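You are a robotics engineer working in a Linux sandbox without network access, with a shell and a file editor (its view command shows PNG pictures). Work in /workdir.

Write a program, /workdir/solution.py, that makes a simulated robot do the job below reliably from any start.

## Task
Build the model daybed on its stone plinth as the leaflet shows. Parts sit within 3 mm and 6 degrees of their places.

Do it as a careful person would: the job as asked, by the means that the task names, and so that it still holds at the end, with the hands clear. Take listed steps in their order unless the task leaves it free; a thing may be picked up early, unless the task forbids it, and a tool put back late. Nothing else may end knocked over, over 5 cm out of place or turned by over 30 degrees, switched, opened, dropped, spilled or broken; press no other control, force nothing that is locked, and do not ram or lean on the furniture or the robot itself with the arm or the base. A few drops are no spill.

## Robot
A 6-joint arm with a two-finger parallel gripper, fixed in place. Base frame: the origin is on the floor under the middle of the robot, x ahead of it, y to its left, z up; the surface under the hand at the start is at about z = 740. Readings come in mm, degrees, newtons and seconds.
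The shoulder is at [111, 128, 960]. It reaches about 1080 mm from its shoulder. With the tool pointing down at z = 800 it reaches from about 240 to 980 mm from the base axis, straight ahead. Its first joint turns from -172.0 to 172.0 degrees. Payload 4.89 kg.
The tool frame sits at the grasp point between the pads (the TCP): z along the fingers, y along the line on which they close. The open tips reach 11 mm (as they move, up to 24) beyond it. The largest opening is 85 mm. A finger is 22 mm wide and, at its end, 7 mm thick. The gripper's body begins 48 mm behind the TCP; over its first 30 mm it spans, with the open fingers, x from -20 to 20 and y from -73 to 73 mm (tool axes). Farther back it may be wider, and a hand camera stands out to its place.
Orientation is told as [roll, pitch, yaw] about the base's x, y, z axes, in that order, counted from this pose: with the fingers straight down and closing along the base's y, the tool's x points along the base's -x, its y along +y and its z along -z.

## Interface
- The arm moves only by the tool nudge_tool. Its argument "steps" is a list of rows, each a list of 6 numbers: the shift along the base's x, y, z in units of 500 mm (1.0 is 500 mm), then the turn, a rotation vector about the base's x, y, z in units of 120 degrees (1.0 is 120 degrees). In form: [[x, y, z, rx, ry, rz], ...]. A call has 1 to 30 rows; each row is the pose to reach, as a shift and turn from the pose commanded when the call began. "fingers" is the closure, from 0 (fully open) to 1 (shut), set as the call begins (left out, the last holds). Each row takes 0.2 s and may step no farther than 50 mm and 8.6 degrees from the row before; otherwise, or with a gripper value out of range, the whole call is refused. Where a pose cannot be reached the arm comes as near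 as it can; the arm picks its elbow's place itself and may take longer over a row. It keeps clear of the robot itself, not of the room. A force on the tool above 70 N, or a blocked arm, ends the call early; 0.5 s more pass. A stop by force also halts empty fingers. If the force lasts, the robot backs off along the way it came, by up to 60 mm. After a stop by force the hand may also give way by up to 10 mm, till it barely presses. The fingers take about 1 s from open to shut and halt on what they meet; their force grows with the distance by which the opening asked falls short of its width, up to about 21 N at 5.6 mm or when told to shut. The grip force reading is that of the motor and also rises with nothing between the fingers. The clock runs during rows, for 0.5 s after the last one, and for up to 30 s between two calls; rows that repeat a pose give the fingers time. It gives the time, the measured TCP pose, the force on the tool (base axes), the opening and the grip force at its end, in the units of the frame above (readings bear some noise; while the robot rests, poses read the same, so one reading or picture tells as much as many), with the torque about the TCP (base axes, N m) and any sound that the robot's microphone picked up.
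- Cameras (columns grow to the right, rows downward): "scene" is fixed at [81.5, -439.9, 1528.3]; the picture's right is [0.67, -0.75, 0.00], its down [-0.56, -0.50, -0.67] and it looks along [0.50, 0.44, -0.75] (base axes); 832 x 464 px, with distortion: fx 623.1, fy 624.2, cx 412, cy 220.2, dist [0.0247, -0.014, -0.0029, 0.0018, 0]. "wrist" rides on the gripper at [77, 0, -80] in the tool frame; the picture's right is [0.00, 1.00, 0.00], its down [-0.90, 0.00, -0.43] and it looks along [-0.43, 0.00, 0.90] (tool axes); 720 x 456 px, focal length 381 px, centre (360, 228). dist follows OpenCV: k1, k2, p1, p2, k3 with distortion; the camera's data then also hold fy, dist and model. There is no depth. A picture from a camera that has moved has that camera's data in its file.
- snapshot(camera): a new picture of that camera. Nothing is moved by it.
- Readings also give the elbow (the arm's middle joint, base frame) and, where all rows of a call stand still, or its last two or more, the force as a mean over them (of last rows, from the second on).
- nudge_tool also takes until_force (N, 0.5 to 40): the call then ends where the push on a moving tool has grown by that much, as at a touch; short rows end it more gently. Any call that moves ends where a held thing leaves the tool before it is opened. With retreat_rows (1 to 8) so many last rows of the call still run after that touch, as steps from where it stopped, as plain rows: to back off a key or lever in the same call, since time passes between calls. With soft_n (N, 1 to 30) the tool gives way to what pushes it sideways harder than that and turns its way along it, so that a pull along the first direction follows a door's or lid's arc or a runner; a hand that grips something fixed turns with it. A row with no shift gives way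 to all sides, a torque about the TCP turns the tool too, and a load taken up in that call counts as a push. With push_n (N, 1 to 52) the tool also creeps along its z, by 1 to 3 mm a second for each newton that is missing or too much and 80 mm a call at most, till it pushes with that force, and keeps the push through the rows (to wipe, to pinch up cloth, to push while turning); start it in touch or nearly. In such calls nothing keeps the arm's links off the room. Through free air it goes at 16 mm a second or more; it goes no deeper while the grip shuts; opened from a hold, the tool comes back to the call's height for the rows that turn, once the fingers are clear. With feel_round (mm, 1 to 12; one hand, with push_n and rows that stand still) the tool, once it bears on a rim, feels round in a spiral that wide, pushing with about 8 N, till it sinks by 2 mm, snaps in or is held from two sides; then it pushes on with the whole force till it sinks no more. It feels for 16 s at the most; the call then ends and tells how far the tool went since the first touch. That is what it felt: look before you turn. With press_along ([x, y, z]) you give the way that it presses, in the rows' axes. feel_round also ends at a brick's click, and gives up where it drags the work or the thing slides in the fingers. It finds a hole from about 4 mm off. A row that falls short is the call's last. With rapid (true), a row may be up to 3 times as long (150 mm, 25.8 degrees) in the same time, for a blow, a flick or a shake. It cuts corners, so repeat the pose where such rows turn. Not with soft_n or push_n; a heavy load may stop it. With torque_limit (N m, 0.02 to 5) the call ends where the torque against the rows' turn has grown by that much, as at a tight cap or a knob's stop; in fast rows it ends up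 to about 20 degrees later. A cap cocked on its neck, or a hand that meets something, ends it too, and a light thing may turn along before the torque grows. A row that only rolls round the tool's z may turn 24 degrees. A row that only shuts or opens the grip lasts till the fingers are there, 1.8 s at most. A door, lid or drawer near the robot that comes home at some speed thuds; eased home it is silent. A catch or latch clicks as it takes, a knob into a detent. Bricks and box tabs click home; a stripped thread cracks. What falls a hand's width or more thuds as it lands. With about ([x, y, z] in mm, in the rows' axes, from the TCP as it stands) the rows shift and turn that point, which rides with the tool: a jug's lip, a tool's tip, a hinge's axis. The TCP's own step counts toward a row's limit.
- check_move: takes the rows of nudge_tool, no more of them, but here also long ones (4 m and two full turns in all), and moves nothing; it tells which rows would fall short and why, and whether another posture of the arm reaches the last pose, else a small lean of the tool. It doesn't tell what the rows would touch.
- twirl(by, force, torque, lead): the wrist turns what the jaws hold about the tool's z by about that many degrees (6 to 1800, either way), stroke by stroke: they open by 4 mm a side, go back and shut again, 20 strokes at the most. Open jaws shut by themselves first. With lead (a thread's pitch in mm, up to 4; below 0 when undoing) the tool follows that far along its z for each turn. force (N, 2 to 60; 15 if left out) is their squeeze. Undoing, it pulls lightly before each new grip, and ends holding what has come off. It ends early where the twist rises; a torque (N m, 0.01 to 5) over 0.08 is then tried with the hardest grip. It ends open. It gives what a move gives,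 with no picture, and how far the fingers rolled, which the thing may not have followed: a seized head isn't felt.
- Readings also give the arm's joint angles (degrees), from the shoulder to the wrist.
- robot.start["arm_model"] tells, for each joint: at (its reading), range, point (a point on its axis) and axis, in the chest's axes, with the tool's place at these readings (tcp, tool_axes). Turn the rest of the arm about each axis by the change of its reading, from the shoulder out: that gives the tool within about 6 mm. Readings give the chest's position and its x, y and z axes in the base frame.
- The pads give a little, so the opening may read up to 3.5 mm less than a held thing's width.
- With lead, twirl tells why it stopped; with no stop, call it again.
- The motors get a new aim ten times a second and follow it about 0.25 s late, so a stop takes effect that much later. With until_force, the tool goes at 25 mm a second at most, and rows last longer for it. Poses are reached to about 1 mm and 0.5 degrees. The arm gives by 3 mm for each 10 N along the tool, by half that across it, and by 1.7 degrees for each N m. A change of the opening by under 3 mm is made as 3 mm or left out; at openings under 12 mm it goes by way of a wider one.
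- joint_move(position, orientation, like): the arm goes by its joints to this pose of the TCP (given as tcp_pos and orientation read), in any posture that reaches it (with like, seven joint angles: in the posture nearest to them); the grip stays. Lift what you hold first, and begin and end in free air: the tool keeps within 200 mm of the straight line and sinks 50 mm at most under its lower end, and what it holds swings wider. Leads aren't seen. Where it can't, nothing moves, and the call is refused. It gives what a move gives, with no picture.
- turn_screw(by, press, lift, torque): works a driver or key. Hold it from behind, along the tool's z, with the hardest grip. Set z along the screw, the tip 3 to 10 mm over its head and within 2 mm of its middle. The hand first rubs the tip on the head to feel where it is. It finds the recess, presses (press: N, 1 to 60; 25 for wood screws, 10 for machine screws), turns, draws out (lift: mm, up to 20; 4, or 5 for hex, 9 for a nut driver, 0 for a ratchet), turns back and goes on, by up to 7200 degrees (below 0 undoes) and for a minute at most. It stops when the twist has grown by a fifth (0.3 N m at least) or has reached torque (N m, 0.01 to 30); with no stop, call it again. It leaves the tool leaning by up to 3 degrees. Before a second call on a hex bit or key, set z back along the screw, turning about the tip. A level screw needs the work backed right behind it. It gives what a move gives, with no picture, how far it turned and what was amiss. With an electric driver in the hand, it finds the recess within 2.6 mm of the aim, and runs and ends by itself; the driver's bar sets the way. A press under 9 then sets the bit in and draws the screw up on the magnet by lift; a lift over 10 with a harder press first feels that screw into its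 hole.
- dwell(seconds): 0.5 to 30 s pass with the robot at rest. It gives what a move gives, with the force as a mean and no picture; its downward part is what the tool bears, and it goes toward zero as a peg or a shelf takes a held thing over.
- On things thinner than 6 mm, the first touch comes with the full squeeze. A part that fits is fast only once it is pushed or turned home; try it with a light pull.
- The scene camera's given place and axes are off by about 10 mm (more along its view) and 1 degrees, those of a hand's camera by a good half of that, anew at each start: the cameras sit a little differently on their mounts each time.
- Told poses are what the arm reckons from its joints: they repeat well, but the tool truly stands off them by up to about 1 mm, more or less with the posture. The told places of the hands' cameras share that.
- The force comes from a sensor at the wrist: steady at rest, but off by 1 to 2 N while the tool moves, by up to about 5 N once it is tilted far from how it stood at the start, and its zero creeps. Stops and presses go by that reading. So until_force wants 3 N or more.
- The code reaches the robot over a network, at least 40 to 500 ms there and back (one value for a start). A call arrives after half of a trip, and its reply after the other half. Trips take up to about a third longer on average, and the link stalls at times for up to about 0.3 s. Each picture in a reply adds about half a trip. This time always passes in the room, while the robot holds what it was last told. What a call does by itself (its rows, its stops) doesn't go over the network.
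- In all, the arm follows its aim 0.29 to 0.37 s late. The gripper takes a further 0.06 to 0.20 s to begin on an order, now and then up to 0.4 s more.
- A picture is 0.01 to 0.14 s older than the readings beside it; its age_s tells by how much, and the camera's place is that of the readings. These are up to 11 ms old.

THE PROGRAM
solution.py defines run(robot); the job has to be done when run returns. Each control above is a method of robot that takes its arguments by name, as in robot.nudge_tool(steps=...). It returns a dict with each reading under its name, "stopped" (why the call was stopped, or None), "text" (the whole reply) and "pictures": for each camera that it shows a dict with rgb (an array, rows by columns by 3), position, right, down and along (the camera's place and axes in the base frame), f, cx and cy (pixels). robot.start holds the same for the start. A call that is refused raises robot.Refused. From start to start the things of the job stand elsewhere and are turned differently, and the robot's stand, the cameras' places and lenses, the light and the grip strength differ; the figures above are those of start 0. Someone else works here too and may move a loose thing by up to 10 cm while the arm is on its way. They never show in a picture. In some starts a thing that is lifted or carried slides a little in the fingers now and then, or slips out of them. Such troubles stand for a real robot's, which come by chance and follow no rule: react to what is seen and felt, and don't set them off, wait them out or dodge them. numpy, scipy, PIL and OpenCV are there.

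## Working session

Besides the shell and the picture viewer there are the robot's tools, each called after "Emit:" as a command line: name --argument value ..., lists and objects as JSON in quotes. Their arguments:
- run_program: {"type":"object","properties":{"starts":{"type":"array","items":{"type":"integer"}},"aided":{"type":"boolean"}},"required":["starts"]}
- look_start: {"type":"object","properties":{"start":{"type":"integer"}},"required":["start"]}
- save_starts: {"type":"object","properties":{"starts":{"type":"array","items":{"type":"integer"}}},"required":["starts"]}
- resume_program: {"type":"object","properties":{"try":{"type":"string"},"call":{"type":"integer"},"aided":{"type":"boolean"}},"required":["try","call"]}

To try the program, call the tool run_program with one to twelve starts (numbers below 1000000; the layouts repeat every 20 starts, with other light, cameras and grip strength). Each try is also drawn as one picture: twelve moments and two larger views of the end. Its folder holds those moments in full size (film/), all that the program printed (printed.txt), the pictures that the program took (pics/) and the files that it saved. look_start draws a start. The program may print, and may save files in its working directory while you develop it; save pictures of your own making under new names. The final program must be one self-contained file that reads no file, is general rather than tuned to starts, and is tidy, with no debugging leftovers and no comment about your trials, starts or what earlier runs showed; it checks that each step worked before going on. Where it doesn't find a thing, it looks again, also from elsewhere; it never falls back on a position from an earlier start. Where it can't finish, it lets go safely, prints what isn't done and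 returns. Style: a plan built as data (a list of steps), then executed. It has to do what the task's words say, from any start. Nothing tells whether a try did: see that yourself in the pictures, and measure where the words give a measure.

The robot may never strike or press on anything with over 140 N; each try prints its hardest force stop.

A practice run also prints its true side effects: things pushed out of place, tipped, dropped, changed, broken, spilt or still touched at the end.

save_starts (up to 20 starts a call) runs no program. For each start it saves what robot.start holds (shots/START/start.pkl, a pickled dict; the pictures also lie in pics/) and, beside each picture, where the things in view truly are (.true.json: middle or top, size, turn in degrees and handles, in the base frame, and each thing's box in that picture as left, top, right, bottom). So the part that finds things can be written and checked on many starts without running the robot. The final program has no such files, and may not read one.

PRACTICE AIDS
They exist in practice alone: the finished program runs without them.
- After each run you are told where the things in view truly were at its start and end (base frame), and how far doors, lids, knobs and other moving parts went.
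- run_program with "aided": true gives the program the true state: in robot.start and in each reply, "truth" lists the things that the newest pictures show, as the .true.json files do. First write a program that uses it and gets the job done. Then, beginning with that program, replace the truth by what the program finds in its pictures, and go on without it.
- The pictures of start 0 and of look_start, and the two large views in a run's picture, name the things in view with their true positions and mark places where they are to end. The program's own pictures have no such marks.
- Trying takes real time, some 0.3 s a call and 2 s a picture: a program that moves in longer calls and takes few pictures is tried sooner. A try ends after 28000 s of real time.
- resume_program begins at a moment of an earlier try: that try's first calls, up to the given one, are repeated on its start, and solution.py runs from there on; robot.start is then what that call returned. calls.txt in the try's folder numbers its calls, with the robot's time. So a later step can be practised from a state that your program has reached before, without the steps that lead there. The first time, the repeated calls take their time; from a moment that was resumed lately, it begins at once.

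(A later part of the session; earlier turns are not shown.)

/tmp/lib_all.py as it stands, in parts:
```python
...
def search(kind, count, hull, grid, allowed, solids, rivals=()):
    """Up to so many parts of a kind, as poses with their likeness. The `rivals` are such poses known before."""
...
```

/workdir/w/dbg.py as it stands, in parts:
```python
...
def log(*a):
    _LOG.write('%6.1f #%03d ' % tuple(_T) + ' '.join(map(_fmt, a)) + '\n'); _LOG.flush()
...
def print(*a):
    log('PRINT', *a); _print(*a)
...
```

```bash
cd /workdir && cat src/g_room.py src/a_head.py
```

```text
# ---------------------------------------------------------------- the room

@dataclass(eq=False)
class Thing:
    """A part of the kit, where it is believed to be, and the step that has built it in."""
    kind: Kind
    pose: np.ndarray
    built: object = None

    @property
    def placed(self):
        return self.kind.solid, self.pose

    @property
    def middle(self):
        return carry(self.pose, self.kind.solid.middle)


class Room:
    """What is known of the bench and all that stands on it."""

    def __init__(self, plinth):
        self.plinth, self.bench = plinth, None
        self.holders, self.clutter, self.things = [], [], []

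    def solids(self, *without):
        return ([(PLINTH, self.plinth)] * (self.plinth is not None) + self.holders + self.clutter
                + [thing.placed for thing in self.things if thing not in without])

    def loose(self, kind=None):
        return [thing for thing in self.things if not thing.built and kind in (None, thing.kind)]

    def missing(self, kind):
        return kind.count - sum(thing.kind is kind for thing in self.things)

    def open_steps(self, plan):
        return [step for step in plan if not any(thing.built is step for thing in self.things)]

    def seat_of(self, step):
        """Where a step's part belongs; for one that goes into the seat frame, by where that has come to lie."""
        frames = [t for t in self.things if t.built and t.built is not step and t.kind.solid is FRAME and step.depth]
        return (frames[0].pose @ inverse(frames[0].built.seat) if frames else self.plinth) @ step.seat

    def in_place(self, step, T, tolerance=2.0):
        """Is a pose near enough to a step's seat? No part can lie lower than that, whatever it seems."""
        seat = step.kind.nearest(self.seat_of(step), T)
        T = shifted(T, np.clip(seat[2, 3] - T[2, 3], 0, 3) * Z)
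        return same_pose(step.kind, T, seat, tolerance, 8) and abs(step_between(seat, T)[5]) < np.radians(2 * tolerance)

    def engaged(self, step, T):
        """Must a part that seems to be at this pose be in its seat? Just beside it, a firm one stands higher."""
        seat, middle = self.seat_of(step), step.kind.solid.middle
        return step.firm and same_pose(step.kind, T, seat, 11, 14) and (carry(T, middle) - carry(seat, middle))[2] < 2.5

    def settled(self, kind, T):
        """A pose that all but stands in a holder or rests on the table, brought to that height."""
        for place in RACKED.get(kind.name, ()):
            if same_pose(kind, T, self.bench @ place, 6, 3):
                return pose((*T[:2, 3], TABLE + place[2, 3]), turn(Z, bearing(T[:3, 0])))
        gap = carry(T, kind.solid.corners)[:, 2].min() - TABLE
        return shifted(T, -gap * Z) if gap < 1.6 and np.abs(T[2, :3]).max() > 0.999 else T

    def on_plinth(self, thing):
        return bool(near_by(*thing.placed, [(PLINTH_SPACE, self.plinth)], 3))

    def least_likeness(self, thing):
        """Less will do for a soft part, and on the model, where a part is seen against its own colour."""
        return FAINT if thing.kind.soft or self.on_plinth(thing) else LIKELY

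    def move_model(self, plinth):
        for thing in self.things:
            if thing.built:
                thing.pose = plinth @ inverse(self.plinth) @ thing.pose
        self.plinth = plinth

    def chart(self, *without):
        return Relief(Grid((-300, -1200), (1300, 900), 4.0), self.solids(*without))

    def close_up(self, point, *without):
        return Relief(around(point, 270, 1.0), self.solids(*without))

    def on_bench(self, points):
        local = carry(inverse(self.bench), points)
        return ((local >= BENCH.min(0)) & (local <= BENCH.max(0)))[..., :2].all(-1)

    def free_places(self, thing, R, count=4):
        """Poses of a thing so turned, in each heading that fits, on a few roomy spots of the table within reach."""
        solid, chart = thing.kind.solid, self.chart(thing)
        points = chart.grid.points(*np.indices(chart.grid.shape))
        clearance = ndimage.distance_transform_edt((chart.layer(0) < TABLE + 1) & self.on_bench(points))
        spots = points[::3, ::3][clearance[::3, ::3] > 5]
        reach = np.hypot(spots[:, 0], spots[:, 1])
        poses = [resting(solid, turn(Z, yaw) @ R, (0, 0)) for yaw in range(0, 360, 30)]
        room = np.array([clearance[chart.grid.cells(spots[:, None] + carry(T, solid.skin(20.0)))].min(1)
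                         for T in poses]) * chart.grid.cell
        merit = room.clip(0, 70).mean(0) - np.abs(reach - 620) / 12 - np.linalg.norm(spots - thing.middle, axis=1) / 60
        merit[(reach < 380) | (reach > 880) | (np.abs(bearing(spots.T)) > 76) | (room.max(0) < 20)] = -np.inf
        places = []
        for _ in range(count):
            if np.isfinite(merit).any():
                best = merit.argmax()
                places += [shifted(T, spots[best] * (1, 1, 0)) for T, gap in zip(poses, room[:, best]) if gap > 12]
                merit[np.linalg.norm(spots - spots[best], axis=1) < 70] = -np.inf
        return places


def route(arm, chart, goal, body, hub, anyhow):
    """Poses that take a body up, across and down to a goal that is known to be free, as clear of all as may be.

    Where it is tight, the way bends toward the hub. If it must be gone `anyhow`, the least faulty one will do.
    """
    start, best = arm.aim, (np.inf, None)

    def raised(T, height, inward):
        return shifted(T, max(height - T[2, 3], 0) * Z + inward * unit((hub - T)[:3, 3] * (1, 1, 0)))

    def rise(T, via):
        """Straight up for the first bit, so that the hand is free before it moves aside."""
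        return [T, shifted(T, min(via[2, 3] - T[2, 3], 30) * Z), via]

    low = min(start[2, 3], goal[2, 3])
    options = itertools.product(low + np.array([0, 40, 80, 130, 190, 260, 340]), *[(0, 70, 160)] * 2)
    for height, out, back in sorted(options, key=lambda o: o[0] + o[1] + o[2]):
        cost = (height - low + out + back) / 100
        if cost >= best[0]:
            break
        up, down = rise(start, raised(start, height, out)), rise(goal, raised(goal, height, back))[::-1]
        if not (anyhow or arm.kin.reaches(np.array(up[1:] + down), chart, 0).all()):
            continue
        up, down = ([T for a, b in zip(leg, leg[1:]) if apart(a, b)[0] > 1 for T in straight(a, b)]
                    for leg in (up, down))
        first, last = raised(start, height, out), raised(goal, height, back)
        path = up + up[-1:] + arm.swing(first, last) + [last] * bool(down) + down
        poses = np.array(path)
        faults = (~arm.kin.reaches(poses, chart, 0)).sum()
        if anyhow or not faults:
            over_goal = np.abs(poses - goal)[:, :2].max((1, 2)) < 1e-3
            faults += ((chart.headroom(poses, body, 0) < 2) & ~over_goal).sum()
            cost += 0.6 * (chart.headroom(poses, body, 16) < 16).sum() + 20 * faults
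            if cost < best[0] and (anyhow or not faults):
                best = cost, path
    return best[1]


"""Builds the model daybed on its plinth, step by step as the leaflet shows.

Every part has a solid model. The hand camera is calibrated on the plinth, the parts are found by
fitting their models to pictures, and each grip and path is checked against what stands around.
Lengths are in mm, angles in degrees, and a pose is a 4 x 4 matrix.
"""
import copy
import functools
import itertools
import operator
from dataclasses import dataclass, replace

import cv2
import numpy as np
from scipy import ndimage
from scipy.spatial import ConvexHull
from scipy.spatial.transform import Rotation

TABLE = 740.0
X, Y, Z = np.eye(3)
DOWN = np.diag([-1.0, 1.0, -1.0])


# ---------------------------------------------------------------- poses

def unit(v):
    v = np.asarray(v, float)
    return v / np.maximum(np.linalg.norm(v, axis=-1, keepdims=True), 1e-12)


def turn(axis, degrees):
    return rotation(np.asarray(axis, float) * np.radians(degrees))


def rotation(vector):
    return cv2.Rodrigues(np.asarray(vector, float))[0]


def rotation_vector(R):
    return Rotation.from_matrix(R).as_rotvec()


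def pose(p=(0, 0, 0), R=None):
    T = np.eye(4)
    T[:3, 3] = p
    if R is not None:
        T[:3, :3] = R
    return T


def inverse(T):
    return pose(-T[:3, :3].T @ T[:3, 3], T[:3, :3].T)


def carry(T, points):
    return points @ T[:3, :3].T + T[:3, 3]


def shifted(T, by):
    return pose(T[:3, 3] + by, T[:3, :3])


def stepped(T, step):
    """T after a shift and a turn (radians) about its own origin, both in the outer frame."""
    return pose(T[:3, 3] + step[:3], rotation(step[3:]) @ T[:3, :3])


def step_between(A, B):
    return np.r_[B[:3, 3] - A[:3, 3], rotation_vector(B[:3, :3] @ A[:3, :3].T)]


def apart(A, B):
    """Distance and angle between two poses."""
    cosine = (np.trace(B[:3, :3] @ A[:3, :3].T) - 1) / 2
    return np.linalg.norm(B[:3, 3] - A[:3, 3]), np.degrees(np.arccos(np.clip(cosine, -1, 1)))


def bearing(v):
    return np.degrees(np.arctan2(v[1], v[0]))


def heading(degrees):
    return np.array([np.cos(np.radians(degrees)), np.sin(np.radians(degrees)), 0.0])


def wrapped(degrees):
    return (degrees + 180) % 360 - 180


def slope(v):
    """Angle between a direction and the upward one."""
    return np.degrees(np.arccos(np.clip(v[2], -1, 1)))
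```

```bash
cd /workdir && cat w/lg.sh; w/lg.sh 039_start136 780 1300 '.' 170 | head -150
```

```text
#!/bin/sh
# lg.sh run from to pattern
awk -v a=${2:-0} -v b=${3:-99999} '$1>=a && $1<=b' runs/$1/log.txt | grep -v 'changed by as much' | grep -E "${4:-.}" | sed 's/  */ /g; s/\[ /[/g; s/^ //' | cut -c1-${5:-140}
786.7 #154 model [-0.32 0.08 0.08] 0.01 0.71
786.7 #154 check backrest [619.55 161.79 819.75] [0.6 0.52 -1.12 0. 0. -0.13] 0.71
786.7 #154 seated 0.60 [0.6 0.52 -1.12 0. 0. -0.13]
786.7 #154 check low table [572.39 164.16 827.92] [0.19 -0.15 -0.96 -0. -0. -0.06] 0.52
786.7 #154 seated 0.50 [0.19 -0.15 -0.96 -0. -0. -0.06]
786.7 #154 check bolster [576.46 250.06 823.15] [-0.09 -0.39 0.56 0. 0. -0.74] 0.68
786.7 #154 seated 0.66 [-0.09 -0.39 0.56 0. 0. -0.74]
786.7 #154 check bolster [568.33 78.25 823.18] [0.21 -1.34 0.3 -0. 0. -0.08] 0.72
786.7 #154 seated 0.39 [0.21 -1.34 0.3 -0. 0. -0.08]
786.7 #154 check cushion [570.03 114.21 822.57] [-0.16 0.75 -0.89 -0. -0. -0.37] 0.64
786.7 #154 seated 0.56 [-0.16 0.75 -0.89 -0. -0. -0.37]
786.7 #154 check cushion [574.76 214.1 822.56] [-0.31 -1.91 -0.15 0. -0. 2.02] 0.65
786.7 #154 seated 0.36 [-0.31 -1.91 -0.15 0. -0. 2.02]
786.7 #154 missing []
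786.7 #154 STEP armrest (-106 -5 58) from [553. -113. 760.] cost 2.5 w8 tip[0, 0, 30] tilt 0/0 gaps 26/20 drop 5.5
794.3 #155 confirm [-0.52 1.16 -0.02] 0.07 0.88
799.1 #155 took short 0.04 error [0.15 0.22 0.04] gap 8.10 force [0.71 0.38 2.03]
800.7 #156 held [-3.59 -0.02 2.63 0.23 -1.58 0.37] 0.57 0.88 0.88
805.5 #157 held [-0. -0.01 -0.91 0. 1. 0. ] 0.92 0.92 0.94
807.0 #158 model [-0.73 -0.57 -0.01] 0.08 0.60
807.0 #158 miss [0.23 0.73 0.35]
809.9 #159 model [0.13 0.3 0.1 ] 0.10 0.62
809.9 #159 miss [3.48 0.38 0.24]
811.7 #160 model [-0.14 0.06 -0.02] 0.04 0.41
811.7 #160 miss [0.56 0.42 0.22]
813.6 #161 model [0.04 -0.06 -0.14] 0.07 0.48
813.6 #161 miss [0.17 0.47 0.67]
816.0 #161 in short 4.77 force [0.5 0.4 2.2] at [-0.06 -0.04 4.77 -0.22 -0.34 -0.45]
818.7 #162 model [0.16 -0.34 0.23] 0.02 0.61
818.7 #162 miss [3.73 0.52 0.71]
820.6 #163 model [-0.05 0.3 -0.02] 0.01 0.50
820.6 #163 miss [0.41 0.12 0.27]
823.0 #163 in short 4.86 force [1. 0.7 1.7] at [-0.31 -0.29 4.86 0.1 0.15 0.04]
825.7 #164 held [-0. -0.01 -1.28 0. 1.27 0. ] 0.92 0.94 0.96
827.3 #165 model [-0.2 -0.52 -0.01] 0.05 0.63
827.3 #165 miss [0.03 0.39 0.52]
830.3 #166 model [0.32 0.41 0.15] 0.05 0.55
830.3 #166 miss [4.23 0.43 0.73]
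832.1 #167 model [-0.2 0.13 -0.13] 0.05 0.51
832.1 #167 miss [0.35 0.2 0.25]
835.3 #167 in short 4.55 force [0.8 0.4 2.1] at [-0.85 -0.42 4.55 -0.21 -0.24 0.09]
838.0 #168 model [0.23 -0.19 -0. ] 0.01 0.59
838.0 #168 miss [3.83 0.32 0.6 ]
839.8 #169 model [-0.1 0.2 -0.07] 0.03 0.50
839.8 #169 miss [0.3 0.44 0.64]
843.3 #169 in short 4.52 force [0.8 0.7 1.9] at [-0.3 -1.14 4.52 -0.11 -0.24 0.05]
846.1 #170 held [-0. -0.01 -1.2 0. 1.15 0. ] 0.92 0.93 0.94
847.6 #171 model [0.04 -0.5 0.03] 0.05 0.62
847.6 #171 miss [0.39 0.35 0.33]
850.5 #172 model [-0.01 0.4 0.08] 0.06 0.56
850.5 #172 miss [3.77 0.26 0.37]
852.3 #173 model [-0.15 0.03 0.08] 0.03 0.48
852.3 #173 miss [0.46 0.12 0.14]
855.5 #173 in short 4.43 force [0.9 0.4 2. ] at [0.63 0.32 4.43 0.2 -0.06 0. ]
858.4 #174 model [0.21 0.06 0.17] 0.02 0.50
858.4 #174 miss [4.13 0.12 0.98]
860.2 #175 model [0.03 0.02 -0.01] 0.05 0.43
860.2 #175 miss [0.37 0.41 0.63]
863.7 #175 in short 4.07 force [1. 0.5 1.8] at [0.01 0.63 4.07 -0.12 -0.44 0.08]
866.3 #176 held [-0. -0.01 -1.12 0. 1.01 0. ] 0.92 0.93 0.94
867.8 #177 model [0.02 -0.11 -0.12] 0.06 0.60
867.8 #177 miss [0.09 0.4 0.4 ]
867.8 #177 PRINT Trying again: the armrest does not go in
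873.7 #178 held [0. 0. 0.11 -0. -0.44 0. ] 0.84 0.84 0.85
877.7 #178 set down [0.89 -0.7 -0. ] [0.7 0. 1.9]
895.4 #182 check armrest [553.21 -112.86 759.98] [2.52 0.15 -0.88 0. 0. -0.57] 0.84
895.4 #182 check armrest [553.63 -66.35 760. ] [1.85 0.2 -1.12 -0. 0. 0.25] 0.83
895.4 #182 check bolster [568.02 76.57 823.79] [0.43 -2.01 2.4 -0. -0. 0.03] 0.44
895.4 #182 seated 0.22 [0.64 -3.35 2.7 -0. -0. -0.05]
895.4 #182 missing []
909.9 #186 model [-0.32 -0.08 -0.04] 0.11 0.76
909.9 #186 check low table [571.68 163.72 828.18] [0.67 0.2 -1.04 0.95 -1.13 -0.03] 0.46
909.9 #186 seated 0.48 [0.67 0.2 -1.04 0.95 -1.13 -0.03]
909.9 #186 check bolster [576.04 249.61 823.42] [0.15 0.02 0.08 0. 0. -0.9 ] 0.64
909.9 #186 seated 0.62 [0.15 0.02 0.08 0. 0. -0.9 ]
909.9 #186 check cushion [569.15 113.79 822.84] [0.11 1.28 -1.15 -0. -0. -0.27] 0.63
909.9 #186 seated 0.36 [0.11 1.28 -1.15 -0. -0. -0.27]
909.9 #186 check cushion [574.22 213.66 822.83] [-0.06 -1.55 -0.98 -0. -0. 0.61] 0.62
909.9 #186 seated 0.44 [-0.06 -1.55 -0.98 -0. -0. 0.61]
909.9 #186 missing []
909.9 #186 STEP armrest (-106 -5 58) from [556. -113. 760.] cost 2.5 w8 tip[0, 0, 30] tilt 0/0 gaps 26/20 drop 5.5
917.8 #187 confirm [-0.35 0.22 -0.05] 0.07 0.93
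922.9 #187 took short 0.07 error [0.09 -0.03 0.07] gap 8.10 force [0.6 0.42 1.15]
924.5 #188 held [-1.23 0.02 2.29 0.04 -1.61 0.32] 0.57 0.82 0.82
929.2 #189 held [0. -0.01 -0.36 0. 0.39 0. ] 0.89 0.91 0.93
930.7 #190 model [0.32 -0.02 -0.06] 0.09 0.62
930.7 #190 miss [0.12 0.38 0.21]
933.7 #191 model [0.02 0.22 0.03] 0.10 0.55
933.7 #191 miss [3.94 0.43 0.54]
935.5 #192 model [-0.09 -0.62 -0.03] 0.04 0.60
935.5 #192 miss [0.23 0.45 0.2 ]
937.7 #192 in short -0.45 force [0.5 0.5 0.9] at [-0.21 0.34 -0.45 0.09 -0.25 0.01]
945.7 #192 pressed 1.24 [-0.1 0.2 8. ]
947.3 #193 model [-0.09 0.36 -0.04] 0.13 0.60
947.3 #193 inspect [0.09 0.19 -0.14 -0.4 0.05 -1.17] 0.41 0.53
947.3 #193 STEP bolster (86 0 76) None
947.3 #193 park cushion from [569. 114. 823.] cost 0.6 w36 tip[0, 0, 3] tilt 0/0 gaps 43/48 drop 0
957.9 #194 confirm [1.37 0.13 0.07] 1.67 0.60
963.6 #194 took short -0.13 error [0.63 -0.13 -0.03] gap 36.00 force [0.75 0.67 1.56]
976.5 #196 set down [0.04 0.08 0.28] [0.1 0.6 1.8]
993.2 #200 check cushion [480.03 396.07 746.93] [-0.5 -1.39 -1.35 -0.11 0.1 1.65] 0.61
993.2 #200 check bolster [576.17 249.55 823.33] [-0.51 -1.03 -0.89 -0. 0. -0.12] 0.52
993.2 #200 seated 0.25 [-0.51 -1.03 -0.89 -0. 0. -0.12]
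993.2 #200 check cushion [574.36 213.59 822.74] [-1.27 -2. -1.93 -0. -0. 0.37] 0.67
993.2 #200 seated 0.07 [-1.27 -2. -1.93 -0. -0. 0.37]
993.2 #200 missing []
993.2 #200 STEP bolster (86 0 76) from [568. 75. 826.] cost 0.1 w16 tip[0, 0, 3] tilt 0/0 gaps 34/28 drop 0.0
997.7 #201 confirm [-0.66 2.19 -0.08] 0.19 0.57
1003.0 #201 took short 0.58 error [0.6 -0.19 0.68] gap 16.00 force [0.09 0.44 1.62]
1006.0 #203 model [2.1 0.32 0.22] 0.56 0.47
1006.0 #203 miss [3.16 0.56 0.18]
1007.8 #204 model [-0.24 -0.04 0.13] 0.57 0.69
1007.8 #204 miss [1.27 0.88 0.41]
1010.3 #205 model [-0.01 -0.03 0.24] 0.03 0.64
1010.3 #205 miss [0.43 0.24 0.35]
1012.0 #205 in short 2.29 force [1.3 1.1 2.5] at [0.9 0.06 2.26 0.11 -0.01 0.13]
1015.5 #206 model [-0.4 -0.05 -0.04] 0.06 0.76
1015.5 #206 inspect [2.35 0.15 -0.3 0.22 0.62 0.1 ] 0.33 0.55
1029.6 #210 model [-0.01 -0.21 -0.37] 0.01 0.76
1029.6 #210 check armrest [555.48 -66.14 760. ] [-2.09 -0.2 -1.17 -0. 0. -0.15] 0.86
1029.6 #210 check low table [573.27 163.64 828.28] [0.56 -0. -1.19 -0. 0. -0.17] 0.53
1029.6 #210 seated 0.49 [0.56 -0. -1.19 -0. 0. -0.17]
1029.6 #210 check bolster [577.59 249.53 823.51] [0.49 -0.21 -0.27 0. -0. -1.36] 0.65
1029.6 #210 seated 0.57 [0.49 -0.21 -0.27 0. -0. -1.36]
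1029.6 #210 check bolster [568.47 79.35 823.55] [2.8 0.08 -0.64 0. -0. -0.35] 0.60
1029.6 #210 seated 0.09 [2.31 1.69 -0.64 0. -0. -0.35]
1029.6 #210 check cushion [575.78 213.57 822.92] [0.21 -1.46 -1.26 0. -0. 1.08] 0.69
1029.6 #210 seated 0.46 [0.21 -1.46 -1.26 0. -0. 1.08]
1029.6 #210 missing []
1029.6 #210 STEP bolster (86 0 76) from [571. 79. 823.] cost 0.1 w16 tip[0, 0, 3] tilt 0/0 gaps 34/28 drop 0.0
1036.1 #211 confirm [0.22 0.44 -0.03] 0.69 0.51
1041.4 #211 took short 0.22 error [-0.07 0.38 0.22] gap 16.00 force [0.35 0.71 1.02]
1044.4 #213 model [0.65 0.17 0.23] 0.08 0.66
1044.4 #213 miss [0.5 0.74 0.1 ]
1046.8 #214 model [-0.28 0.12 0.21] 0.05 0.66
1046.8 #214 miss [0.15 0.48 0.67]
1048.6 #214 in short -1.15 force [0.2 0.7 4.1] at [0.34 0.1 -1.6 0.01 -0. -0.29]
1051.6 #215 model [-0.04 0.24 -0.01] 0.06 0.74
1051.6 #215 inspect [-0.2 0.2 -0.05 0.42 0.5 -0.38] 0.56 0.58
1051.6 #215 STEP cushion (50 0 76) from [480. 395. 747.] cost 0.3 w36 tip[0, 0, 3] tilt 0/0 gaps 54/42 drop 0.0
1056.5 #216 confirm [0.72 0.53 0.05] 1.15 0.64
1061.8 #216 took short -0.01 error [0.01 0.46 0.09] gap 35.60 force [0.37 0.25 1.53]
1067.5 #218 model [-0.5 -0.58 -1.08] 0.14 0.85
1067.5 #218 miss [0.79 0.78 0.88]
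1070.0 #219 model [0.24 -0.34 -0.03] 0.02 0.85
1070.0 #219 miss [0.53 0.63 0.58]
1071.7 #219 in short 0.35 force [0.6 0.6 2.1] at [-0.28 0.5 0.35 0.01 -0.1 -0.09]
1074.8 #220 model [-0.19 0.08 -0.38] 0.01 0.86
1074.8 #220 inspect [0.11 1.31 0.57 -0.38 -0.27 0.97] 0.22 0.42
1087.1 #224 model [-0.1 0.5 0.3] 0.10 0.71
```

```bash
cd /workdir && cat > w/t34.py <<'E'
import glob,re,collections,sys
stat=collections.defaultdict(list)
for f in sorted(glob.glob('runs/0[2-9]*_start*/log.txt')):
    run=f.split('/')[1]
    if int(run[:3])<int(sys.argv[1]): continue
    cur=None;n=[]
    def flush():
        if cur and n: stat[cur].append((len(n),run,n[:]))
    for l in open(f):
        m=re.search(r'STEP (\D+?) \(',l)
        if m:
            flush();cur=m.group(1);n=[]
        m=re.search(r'in +short +(\S+)',l)
        if m: n.append(round(float(m.group(1)),1))
        if 'in: blocked' in l: n.append('b')
    flush()
for k,v in stat.items():
    print(k,collections.Counter(x[0] for x in v))
    for x in v:
        if x[0]>1: print('    ',x[1],x[2])
E
python3 w/t34.py 28; ls runs | tail -45 | tr '\n' ' '
```

```text
leg Counter({1: 231, 2: 3, 3: 1, 4: 1})
     028_start50 [9.5, 9.5, 0.8]
     030_start109 [10.4, 2.9]
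     031_start115 [8.1, -0.5]
     032_start122 [9.4, 2.7]
     033_start134 [9.2, 9.5, 9.9, 0.8]
short apron Counter({1: 118})
long apron Counter({1: 114, 2: 4, 6: 2})
     028_start54 [3.5, -0.8]
     028_start60 [16.4, 16.2, 16.1, 15.9, 16.0, 16.3]
     028_start60 [16.6, 16.4, 16.6, 16.6, 16.5, 17.1]
     030_start107 [4.1, 0.5]
     030_start109 [9.7, -0.5]
     031_start111 [4.9, -0.0]
seat frame Counter({1: 58, 2: 1})
     033_start132 [2.5, 2.1]
yellow pad Counter({1: 61})
red pad Counter({1: 56, 2: 3})
     032_start120 [1.6, 0.3]
     032_start121 [8.7, -0.1]
     033_start134 [7.8, -0.1]
bolster Counter({1: 139})
low table Counter({1: 58})
cushion Counter({1: 135})
backrest Counter({1: 54, 2: 4})
     031_start114 [10.0, 1.3]
     032_start123 [10.5, 2.4]
     033_start128 [9.9, 1.4]
     039_start136 [10.1, 1.6]
armrest Counter({1: 105, 2: 4, 3: 3, 6: 3, 5: 2, 4: 1})
     028_start50 [6.9, 7.8, 9.0, 7.9, -0.4]
     028_start54 ['b', 'b', -0.3]
     029_start73 [4.0, 0.5]
     030_start101 ['b', 1.8]
     030_start103 [5.0, -0.5]
     030_start105 ['b', 'b', 'b', 'b', 'b', 'b']
     031_start111 [7.7, 7.6, 'b', 'b', 'b', 'b']
     031_start119 ['b', 7.2, 'b', 8.9, -0.1]
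     033_start125 [5.0, 4.1, -0.6]
     033_start126 [5.0, -0.2]
     033_start133 [6.6, 5.8, 0.4]
     039_start131 [3.9, 5.5, 3.6, -0.3]
     039_start136 [4.8, 4.9, 4.5, 4.5, 4.4, 4.1]
030_start107 030_start108 030_start109 031_start110 031_start111 031_start112 031_start113 031_start114 031_start115 031_start116 031_start117 031_start118 031_start119 032_start105 032_start111 032_start119 032_start120 032_start121 032_start122 032_start123 032_start124 033_start125 033_start126 033_start127 033_start128 033_start129 033_start130 033_start131 033_start132 033_start133 033_start134 035_start134 036_start134 037_start134 038_start134 039_start127 039_start131 039_start134 039_start135 039_start136 039_start137 039_start138 039_start139 039_start140 039_start141 
```

```bash
cd /workdir && for r in 033_start125 033_start126 033_start133 039_start131; do echo == $r; w/lg.sh $r 0 9999 '.' 130 | awk '/STEP armrest/{p=1} p' | grep -E 'STEP|confirm|took|held|in short|in:|pressed|PRINT' | head -24; done
```

```text
== 033_start125
847.5 #142 STEP armrest (-106 -5 58) from [655. -312. 760.] cost 2.5 w8 tip[0, 0, 28] tilt 0/0 gaps 26/20 drop 5.5
854.0 #143 confirm [0.34 0.24 -0.07] 0.08 0.92
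860.0 #143 took short 0.79 error [0.26 -0.07 0.79] gap 8.10 force [0.24 -0.02 1.54]
861.8 #144 held [-0.73 -0.07 1.89 -0.05 -1.53 0.01] 0.76 0.84 0.84
867.5 #145 held [-0. 0.01 1.92 -0. 2.79 0. ] 0.82 0.95 0.98
885.6 #150 in short 0.13 force [0.8 0.7 1.8] at [-0.32 0.12 0.13 0.15 0.02 -0.34]
894.5 #150 pressed -0.10 [-0.1 0.6 1.2]
896.3 #151 STEP armrest (106 -5 58) from [655. -266. 760.] cost 2.5 w8 tip[0, 0, 30] tilt 0/0 gaps 26/20 drop 5.5
901.1 #152 confirm [0.26 0.13 -0.06] 0.15 0.93
907.1 #152 took short -0.12 error [-0.14 -0.73 0.08] gap 8.10 force [0.24 0.03 1.53]
908.9 #153 held [-1.22 -0.08 1.87 -0.03 -0.66 -0.03] 0.72 0.84 0.84
911.7 #154 held [-0. 0.01 -0.23 -0. 0.46 0. ] 0.85 0.85 0.85
923.4 #157 in short 4.96 force [-0.4 0.4 1.7] at [0.65 -0.58 4.87 -0.25 -0.38 -0.26]
934.7 #160 in short 4.08 force [-2.2 2.9 6.8] at [0.3 0.07 2.8 -0.05 -0.28 0.12]
937.8 #161 held [0. 0.03 -0.51 -0. 0.94 0.01] 0.82 0.84 0.86
957.0 #166 in short -0.59 force [0. -1. 1.1] at [-0.48 0.6 -0.59 -0.05 -0.28 0.12]
966.2 #166 pressed 0.15 [0.7 0.3 2.2]
== 033_start126
881.3 #159 STEP armrest (-106 -5 58) from [655. -162. 760.] cost 2.5 w8 tip[0, 0, 30] tilt 0/0 gaps 26/20 drop 5.5
888.2 #160 confirm [-0.12 0.07 -0.06] 0.21 0.91
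893.9 #160 took short -0.22 error [0.09 -0.13 -0.12] gap 8.10 force [-0.11 -0.1 -0.07]
895.7 #161 held [-1.55 0.11 3.36 -0.73 -2.37 0.09] 0.60 0.94 0.94
901.1 #162 held [-0. -0.03 0. 0. -0.06 -0. ] 0.90 0.92 0.95
911.8 #165 in short 5.01 force [-2.6 -0.2 7.5] at [-0.12 -0.54 3.15 -0.4 -0.11 -0.16]
920.1 #167 in short -0.19 force [0. 0.3 0.1] at [-0.12 -0.49 -0.19 0.1 -0.22 -0.05]
929.0 #167 pressed 0.20 [0.1 -0.1 0.3]
930.7 #168 STEP armrest (106 -5 58) from [655. -116. 760.] cost 2.5 w8 tip[0, 0, 30] tilt 0/0 gaps 26/20 drop 5.5
935.1 #169 confirm [-0.03 0.01 -0.06] 0.14 0.90
940.6 #169 took short 0.48 error [-0.34 -0.4 0.38] gap 8.10 force [0.02 -0.47 -0.01]
942.3 #170 held [-1.4 -0.04 2.86 -0.57 -0.76 -0.03] 0.67 0.93 0.93
944.9 #171 held [-0. -0.01 0.19 -0. -0.24 -0. ] 0.92 0.93 0.93
960.4 #176 in short -0.02 force [0.8 -0.1 0.2] at [0.2 0.44 -0.03 0.21 0.28 -0.09]
968.9 #176 pressed 0.47 [0.6 -0.1 0.2]
== 033_start133
866.5 #164 STEP armrest (-106 -5 58) from [276. -647. 760.] cost 2.7 w8 tip[10, 0, 30] tilt 0/0 gaps 26/20 drop 5.5
878.6 #165 confirm [2.22 -1.61 -0.08] 0.31 0.93
883.9 #165 took short 0.50 error [-0.06 -0.8 0.4 ] gap 8.10 force [-0.09 -0.29 -0.18]
885.6 #166 held [-4.99 0.31 1.07 0.28 2.94 0.61] 0.38 0.73 0.73
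891.9 #167 held [-6.37 0.08 2.3 0.19 1.81 -0.12] 0.60 0.75 0.75
906.5 #172 in short 0.89 force [-0.4 0.5 1.1] at [0.05 0.37 0.94 -0.24 -0.03 -0.05]
914.8 #172 pressed -0.30 [-0.1 -1. 0.2]
930.0 #177 STEP armrest (106 -5 58) from [310. -613. 760.] cost 2.7 w8 tip[0, 0, 30] tilt 0/0 gaps 26/20 drop 5.5
940.2 #178 confirm [-0.72 -0.58 -0.01] 0.05 0.90
945.5 #178 took short 0.03 error [-0.4 -0.37 0.03] gap 8.10 force [-0.7 -0.56 0.57]
947.1 #179 held [-1.5 0.28 -0.46 -0.01 0.66 0.31] 0.32 0.88 0.88
953.7 #180 held [0. 0.03 -0.08 -0. 0.27 0.01] 0.88 0.89 0.94
966.0 #184 in short 6.62 force [-0.7 -1.5 8.2] at [0.45 -0.3 4.43 0. -0.1 0.09]
973.7 #186 in short 5.85 force [-1.2 -0.7 7.8] at [0.8 -0.32 3.96 0.1 -0.1 0.14]
976.7 #187 held [-0.88 0.07 3.92 -0.08 0.55 0.32] 0.70 0.97 0.97
987.5 #190 in short 0.40 force [1.1 -2.6 1.4] at [-0.73 -0.57 0.24 -0.2 -0.09 0.1 ]
995.8 #190 pressed 0.45 [-0.6 0.6 3.9]
== 039_start131
726.4 #139 STEP armrest (-106 -5 58) from [703. -262. 760.] cost 2.5 w8 tip[0, 0, 28] tilt 0/0 gaps 26/20 drop 5.5
735.6 #140 confirm [1.06 0.49 -0.03] 0.27 0.89
740.7 #140 took short 0.25 error [0.52 0.05 0.25] gap 8.10 force [-0.66 0.55 0.51]
742.3 #141 held [-5.95 -0.04 4.31 -0.16 1.16 0.18] 0.70 0.91 0.91
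748.3 #142 held [0. 0.01 -2.05 -0. 2.51 0. ] 0.81 0.89 0.92
757.2 #145 in short 3.92 force [-0.1 0.3 1.6] at [0.84 -0.28 3.93 0.02 0.25 -0.25]
767.9 #149 in short 5.53 force [-1.6 -0.1 8.7] at [0.49 0.39 3.47 0.46 0.18 -0.17]
770.7 #150 held [0. 0. -2.31 -0. 2.22 0. ] 0.80 0.86 0.92
780.4 #153 in short 3.64 force [0.5 0.1 1.6] at [-0.4 0.17 3.65 0.41 -0.36 0.24]
788.1 #155 in short -0.27 force [0.1 -0.8 0.8] at [0.01 -1.33 -0.27 -0.08 0.22 0.24]
797.7 #155 pressed -0.06 [-0.6 0.1 1.1]
799.3 #156 STEP armrest (106 -5 58) from [704. -216. 760.] cost 2.5 w8 tip[0, 0, 28] tilt 0/0 gaps 26/20 drop 5.5
804.9 #157 confirm [0.58 0.12 -0. ] 0.20 0.89
810.0 #157 took short 0.22 error [-0.2 0.12 0.22] gap 8.10 force [-0.54 0.23 0.97]
811.6 #158 held [-0.68 0.09 2.42 0.01 -1.94 0.11] 0.67 0.88 0.88
816.4 #159 held [-0. 0.02 -1.31 -0. 1.94 0. ] 0.92 0.96 0.97
825.1 #162 in short -0.64 force [-0.3 0.3 1. ] at [-0.07 0.05 -0.64 0.15 0.12 0.13]
833.0 #162 pressed 1.15 [-1.4 1. 6.7]
```

```bash
cd /workdir && cat src/c_parts.py | sed -n 1,206p
```

```text
# ---------------------------------------------------------------- the kit

PIN_X, PIN_Y = 104.0, 45.0
PINS = [(x, y) for x in both(PIN_X) for y in both(PIN_Y)]


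def tenon(hx, hy, x=0.0):
    return stack((oblong(hx - 1, hy - 1, x), 0), (oblong(hx, hy, x), 1.5), (oblong(hx, hy, x), 10))


def valance(half, arcs, top):
    """The scalloped board under an apron."""
    span = 2 * half / arcs
    pieces = [box(both(half), both(3), (3.6, top))]
    for x in np.linspace(-half, half, arcs + 1):
        ends = [(np.clip(x + dx, -half, half), z) for dx, z in ((0, 0), (-0.3 * span, 3.6), (0.3 * span, 3.6))]
        pieces.append(Piece([(px, y, z) for px, z in ends for y in both(3)]))
    return pieces


def padded(hx, hy, height, colour, x=0.0, bevel=1.2):
    def outline(inset):
        return [p + (x, 0) for p in soft_oblong(hx - inset, hy - inset, 1.5, 1)]
    return stack((outline(bevel), 0), (outline(0), bevel), (outline(0), height - bevel),
                 (outline(bevel), height), colour=colour, rounded=True)


PLINTH = Solid([box(both(130), both(70), (0, 16), colour=STONE)],
               [rim(oblong(5.5, 5.5, x, y), 16) for x, y in PINS], spacing=3.0, sunk=15)
PLINTH_SPACE = Solid([box(both(130), both(70), (0, 200), colour=PLAIN)])
LEG = Solid([tenon(5, 5),
             stack((oblong(9, 9), 10), (oblong(9, 9), 14), (oblong(7, 7), 17)),
             stack((oblong(7, 7), 17), (oblong(9, 9), 27), (oblong(9, 9), 40)),
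             stack((circle(3.05), 40), (circle(3.05), 58), (circle(1.5), 61), rounded=True)], spacing=1.0)
SHORT_APRON = Solid([box(both(54), both(9), (12, 17)), box(both(35.5), both(9), (17, 22)),
                     *valance(35, 3, 12)],
                    [rim(circle(3.6, x), z) for x in both(PIN_Y) for z in (12, 17)], spacing=1.5)
LONG_APRON = Solid([box(both(113), both(9), (17, 22)), *valance(94, 5, 17)],
                   [rim(circle(3.6, x), z) for x in both(PIN_X) for z in (17, 22)])
FRAME = Solid([box(both(115), (s * 38, s * 56), (0, 12)) for s in (-1, 1)]
              + [box((s * 97, s * 115), both(38), (0, 12)) for s in (-1, 1)]
              + [box((x - 7, x + 7), both(38), (0, 8)) for x in (-62, 0, 62)],
              [rim(circle(3.6, x, y), 12) for x, y in PINS]
              + [rim(oblong(12.5, 3, x, 47), 12) for x in both(55)]
              + [rim(oblong(3, 20.5, x, -5), 12) for x in both(106)], spacing=3.0)
RED_PAD, YELLOW_PAD = (Solid([padded(96.5, 18.5, 12, colour)], spacing=3.0) for colour in (CLOTH, YELLOW))
BOLSTER = Solid([stack(*[(outline, z) for z in (0, 14.5)], colour=colour, rounded=True) for outline, colour in (
    (oblong(19.6, 7.6), CLOTH),
    *(([(s * x, y) for x, y in soft_oblong(34.5, 7.6, 3, 2) if x > 0] + [(s * 19.6, y) for y in both(7.6)], YELLOW)
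      for s in (-1, 1)))],
    [rim([(x, y) for y in both(7)], 14.5) for x in both(19.6)], spacing=1.5)
CUSHION = Solid([stack(*[(soft_oblong(half, half, 8.2), z) for half, z in ((16, 0), (17.4, 7), (16.5, 13.3))],
                       colour=YELLOW, rounded=True)], spacing=1.5)
LOW_TABLE = Solid([box(both(35), both(23), (20, 24)), box(both(33), both(21), (14, 20))]
                  + [stack((oblong(3, 3, x, y), 0), (oblong(3, 3, x, y), 14))
                     for x in both(30) for y in both(18)], spacing=1.5)
BACKREST = Solid([box(both(110), both(4), (10, 39)), box(both(52), both(4), (39, 45)),
                  tenon(12, 2.5, -55), tenon(12, 2.5, 55)])
ARMREST = Solid([box(both(47), both(4), (10, 27)), box((-20, 47), both(4), (27, 36)), tenon(20, 2.5)],
                spacing=1.5)


# The bench: fixed holders, told from the middle of the backrest's one, with y toward the leaflet.
HOLDERS = [Solid([box(both(85), both(12), (0, 12), colour=PLAIN)], sunk=11),
           Solid([box(both(114), (-120, -40), (0, 3), colour=PLAIN)]
                 + [box((s * 100, s * 114), (-120, -40), (0, 22), colour=PLAIN) for s in (-1, 1)], sunk=11),
           Solid([box((170, 279), (-55, 25), (0, 3), colour=PLAIN)]
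                 + [box((x, x + 14), (-55, 25), (0, 22), colour=PLAIN) for x in (170, 265)], sunk=11),
           Solid([box((169, 201), (-302, -118), (0, 12), colour=PLAIN)],
                 [rim(oblong(5.75, 5.75, 185, y), 12) for y in (-282, -234, -186, -138)], sunk=11),
           Solid([box((236, 308), (-284, -216), (0, 12), colour=PLAIN)], sunk=11)]
# How parts stand in their holders, and the racks' outer top edges, with x pointing away from the rack.
RACKED = {'backrest': [pose((0, 0, 2))], 'armrest': [pose((x, -250, 2), turn(Z, 90)) for x in (249, 295)],
          'long apron': [pose((0, y, 5)) for y in (-55, -105)]}
LEDGES = [pose((x, y, 22), turn(Z, yaw))
          for x, y, yaw in ((-114, -80, 180), (114, -80, 0), (170, -15, 180), (279, -15, 0))]
# The parts of another kit stand to the right: a rack of posts, a roof and a base.
OTHER_KIT = Solid([box((450, 590), (-314, -234), (0, 12), colour=PLAIN),
                   box((461, 579), (-307, -241), (0, 160), colour=PLAIN),
                   stack(*[([(520, -92) + radius * heading(a)[:2] for a in range(0, 360, 60)], z)
                           for radius, z in ((98, 0), (98, 14), (12, 70))], colour=PLAIN),
                   box((615, 860), (-340, -100), (0, 60), colour=PLAIN)])
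WALLS = Solid([box((-700, -467), (-1200, 500), (0, 1500), colour=PLAIN),
               box((-700, 1500), (255, 500), (0, 1500), colour=PLAIN)])
BENCH = rim([(-455, -600), (600, -600), (600, 240), (-455, 240)], 0)
# A leaflet leans on its stand; it is told from the middle of its lower edge.
LEAFLET = Solid([stack((oblong(214, 104, 0, 98), 0), (oblong(214, 28, 0, 174), 268), colour=PLAIN)])


@dataclass(eq=False)
class Pinch:
    """A way to hold a part: the axis closed along, where the faces lie on it, and where the tips may
    be on the other two. These axes may be turned about x by a `roll`. A `rough` pinch only serves to
    set the part down better."""
    axis: int
    faces: tuple
    spots: tuple
    heights: tuple
    cost: float = 0.0
    rough: bool = False
    roll: float = 0.0


@dataclass(eq=False)
class Kind:
    """A kind of part: how many there are, its turns that look alike, and how it may lie and be held.

    The rounder its edges, the greater the `doubt` in what a picture shows of it between the fingers;
    a `rail` shows only its edge there, and a `soft` part has no sharp outline at all. What can't be
    stood up in one go has `perches`: pairs of poses on the bench. Let go in the first, it tips into
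    the second, in which it can be taken properly. `parks` are the ways to leave it on the bare table,
    the best first.
    """
    name: str
    solid: Solid
    count: int
    alike: int
    rests: list
    pinches: list
    doubt: float = 0.02
    rail: bool = False
    soft: bool = False
    perches: list = ()
    parks: list = (np.eye(3),)

    def flips(self, T):
        """A pose, and the one end for end if that is easily taken for it."""
        return [T, T @ pose(R=turn(Z, 180))] if self.alike == 1 else [T]

    def twins(self, T):
        return [T @ pose(R=turn(Z, 360 * i / self.alike)) for i in range(self.alike)]

    def nearest(self, T, other):
        """That twin of a pose which is turned most like another pose."""
        return min(self.twins(T), key=lambda twin: apart(twin, other)[1])


def rolled(*angles, about=X):
    return [turn(about, angle) for angle in angles]


def mirrored(*values):
    return sorted({s * value for value in values for s in (-1, 1)})


def propped(height, *places):
    """Perches of a rail that lies aslant on a ledge, its foot outward; it touches at this height and place."""
    flat = np.array([-Y, Z, -X]).T
    return [[ledge @ pose(R=turn(Y, angle)) @ pose(4 * Z, flat @ turn(Z, face)) @ pose((-x, 0, -z))
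             for angle, z in ((30, height), (50, 30.5))] for ledge in LEDGES for face in (0, 180) for x in places]


def teetering(apron, rolls, *places):
    """Perches of an apron that lies across its rack, rolled on to one edge of its top board."""
    top = Solid(apron.pieces[:1])
    return [[resting(top, turn(Z, yaw) @ R, place, 22) for R in rolled(roll, 0)]
            for roll in rolls for yaw in (0, 180) for place in places]


PAD_PINCHES = [Pinch(1, both(18.5), mirrored(30), (2, 5.5, 7.5)),
               Pinch(1, both(18.5), mirrored(0, 50, 70), (5.5, 7.5), 1)]
KINDS = {kind.name: kind for kind in (
    Kind('seat frame', FRAME, 1, 1, rolled(0),
         [Pinch(0, both(7), mirrored(0), (1.8, 3.5)), Pinch(0, both(7), mirrored(15), (1.8, 3.5), 1)]),
    Kind('red pad', RED_PAD, 1, 2, rolled(0), PAD_PINCHES, doubt=0.6),
    Kind('yellow pad', YELLOW_PAD, 1, 2, rolled(0), PAD_PINCHES, doubt=0.6),
    Kind('long apron', LONG_APRON, 2, 2, rolled(0, 71, 180),
         [Pinch(1, both(9), mirrored(40), (11, 15)), Pinch(1, both(9), mirrored(0, 20, 60, 75), (11, 15), 1),
          Pinch(1, both(9), mirrored(0, 40, 75), (20,), 1, rough=True),
          Pinch(1, both(3), mirrored(19, 56), (8, 11), 0.5, rough=True),
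          *(Pinch(2, (-0.4, 23.2), mirrored(19, 56), (-1.2 * s,), 1, rough=True, roll=19 * s) for s in (-1, 1))],
         perches=teetering(LONG_APRON, both(50), (0, -80)), parks=rolled(71, 119)),
    Kind('backrest', BACKREST, 1, 2, rolled(0, 90, 40),
         [Pinch(1, both(4), mirrored(45), (24, 29)), Pinch(1, both(4), mirrored(0, 60), (24, 29), 1),
          Pinch(2, (10, 45), mirrored(0, 25), mirrored(1, 2.5), rough=True),
          Pinch(2, (10, 39), mirrored(82, 100), mirrored(1, 2.5), 1, rough=True)],
         rail=True, perches=propped(30, -20, 20), parks=rolled(90)),
    Kind('low table', LOW_TABLE, 1, 2, rolled(0, 90, 180),
         [Pinch(1, both(23), mirrored(0, 15), (12, 16)), Pinch(0, both(35), mirrored(0, 10), (12, 16), 0.2),
          Pinch(0, both(35), range(-18, 19, 6), (12, 16, 20), 1, rough=True),
          Pinch(0, both(33), range(-18, 19, 6), (8, 11, 14, 17), 1, rough=True)],
         parks=rolled(0, 90, 180)),
    Kind('short apron', SHORT_APRON, 2, 2, rolled(0, 63, 90, 180),
         [Pinch(1, both(9), mirrored(0, 10, 22), (9, 12, 15)),
          Pinch(0, both(35.25), range(-14, 15, 2), range(-6, 34, 2), 1, rough=True)],
         perches=teetering(SHORT_APRON, mirrored(0, 30, 50), (224.5, -15)), parks=rolled(0, 90, 180)),
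    Kind('armrest', ARMREST, 2, 1, rolled(0, 90, -90, 40, -40),
         [Pinch(1, both(4), (0, 10, 20, 33), (16, 24, 28, 30)), Pinch(1, both(4), (-35, -20), (16, 20), 0.5),
          Pinch(2, (10, 36), (33, 37), mirrored(1, 2.5), rough=True),
          Pinch(2, (10, 27), (-33, -37), mirrored(1, 2.5), 0.5, rough=True),
          Pinch(0, (-20, 47), range(-8, 9, 2), range(30, 45, 2), 1, rough=True)],
         rail=True, perches=propped(27, -23), parks=rolled(90, -90)),
    Kind('bolster', BOLSTER, 2, 2, rolled(0),
         [Pinch(1, both(8), mirrored(0, 12, 24), (3, 6)), Pinch(0, both(35), mirrored(0), (3, 6), 0.5),
          Pinch(1, both(8), mirrored(0, 12, 24, 36), (6, 9, 11), 1, rough=True),
          Pinch(0, both(35), mirrored(0, 6), (6, 9, 11), 1, rough=True)],
         soft=True),
    Kind('cushion', CUSHION, 2, 4, rolled(0),
         [Pinch(axis, both(17.85), mirrored(0, 5), (3, 5)) for axis in (0, 1)]
         + [Pinch(axis, both(17.85), mirrored(0, 5, 10), (5, 7, 8.5, 10), 1, rough=True) for axis in (0, 1)],
         soft=True),
    Kind('leg', LEG, 4, 4, rolled(0, 55, 90, about=Y),
         [Pinch(axis, both(9), mirrored(0, 4, 8), (19, 24, 29, 33)) for axis in (0, 1)],
         parks=rolled(0, 90, about=Y)))}
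```

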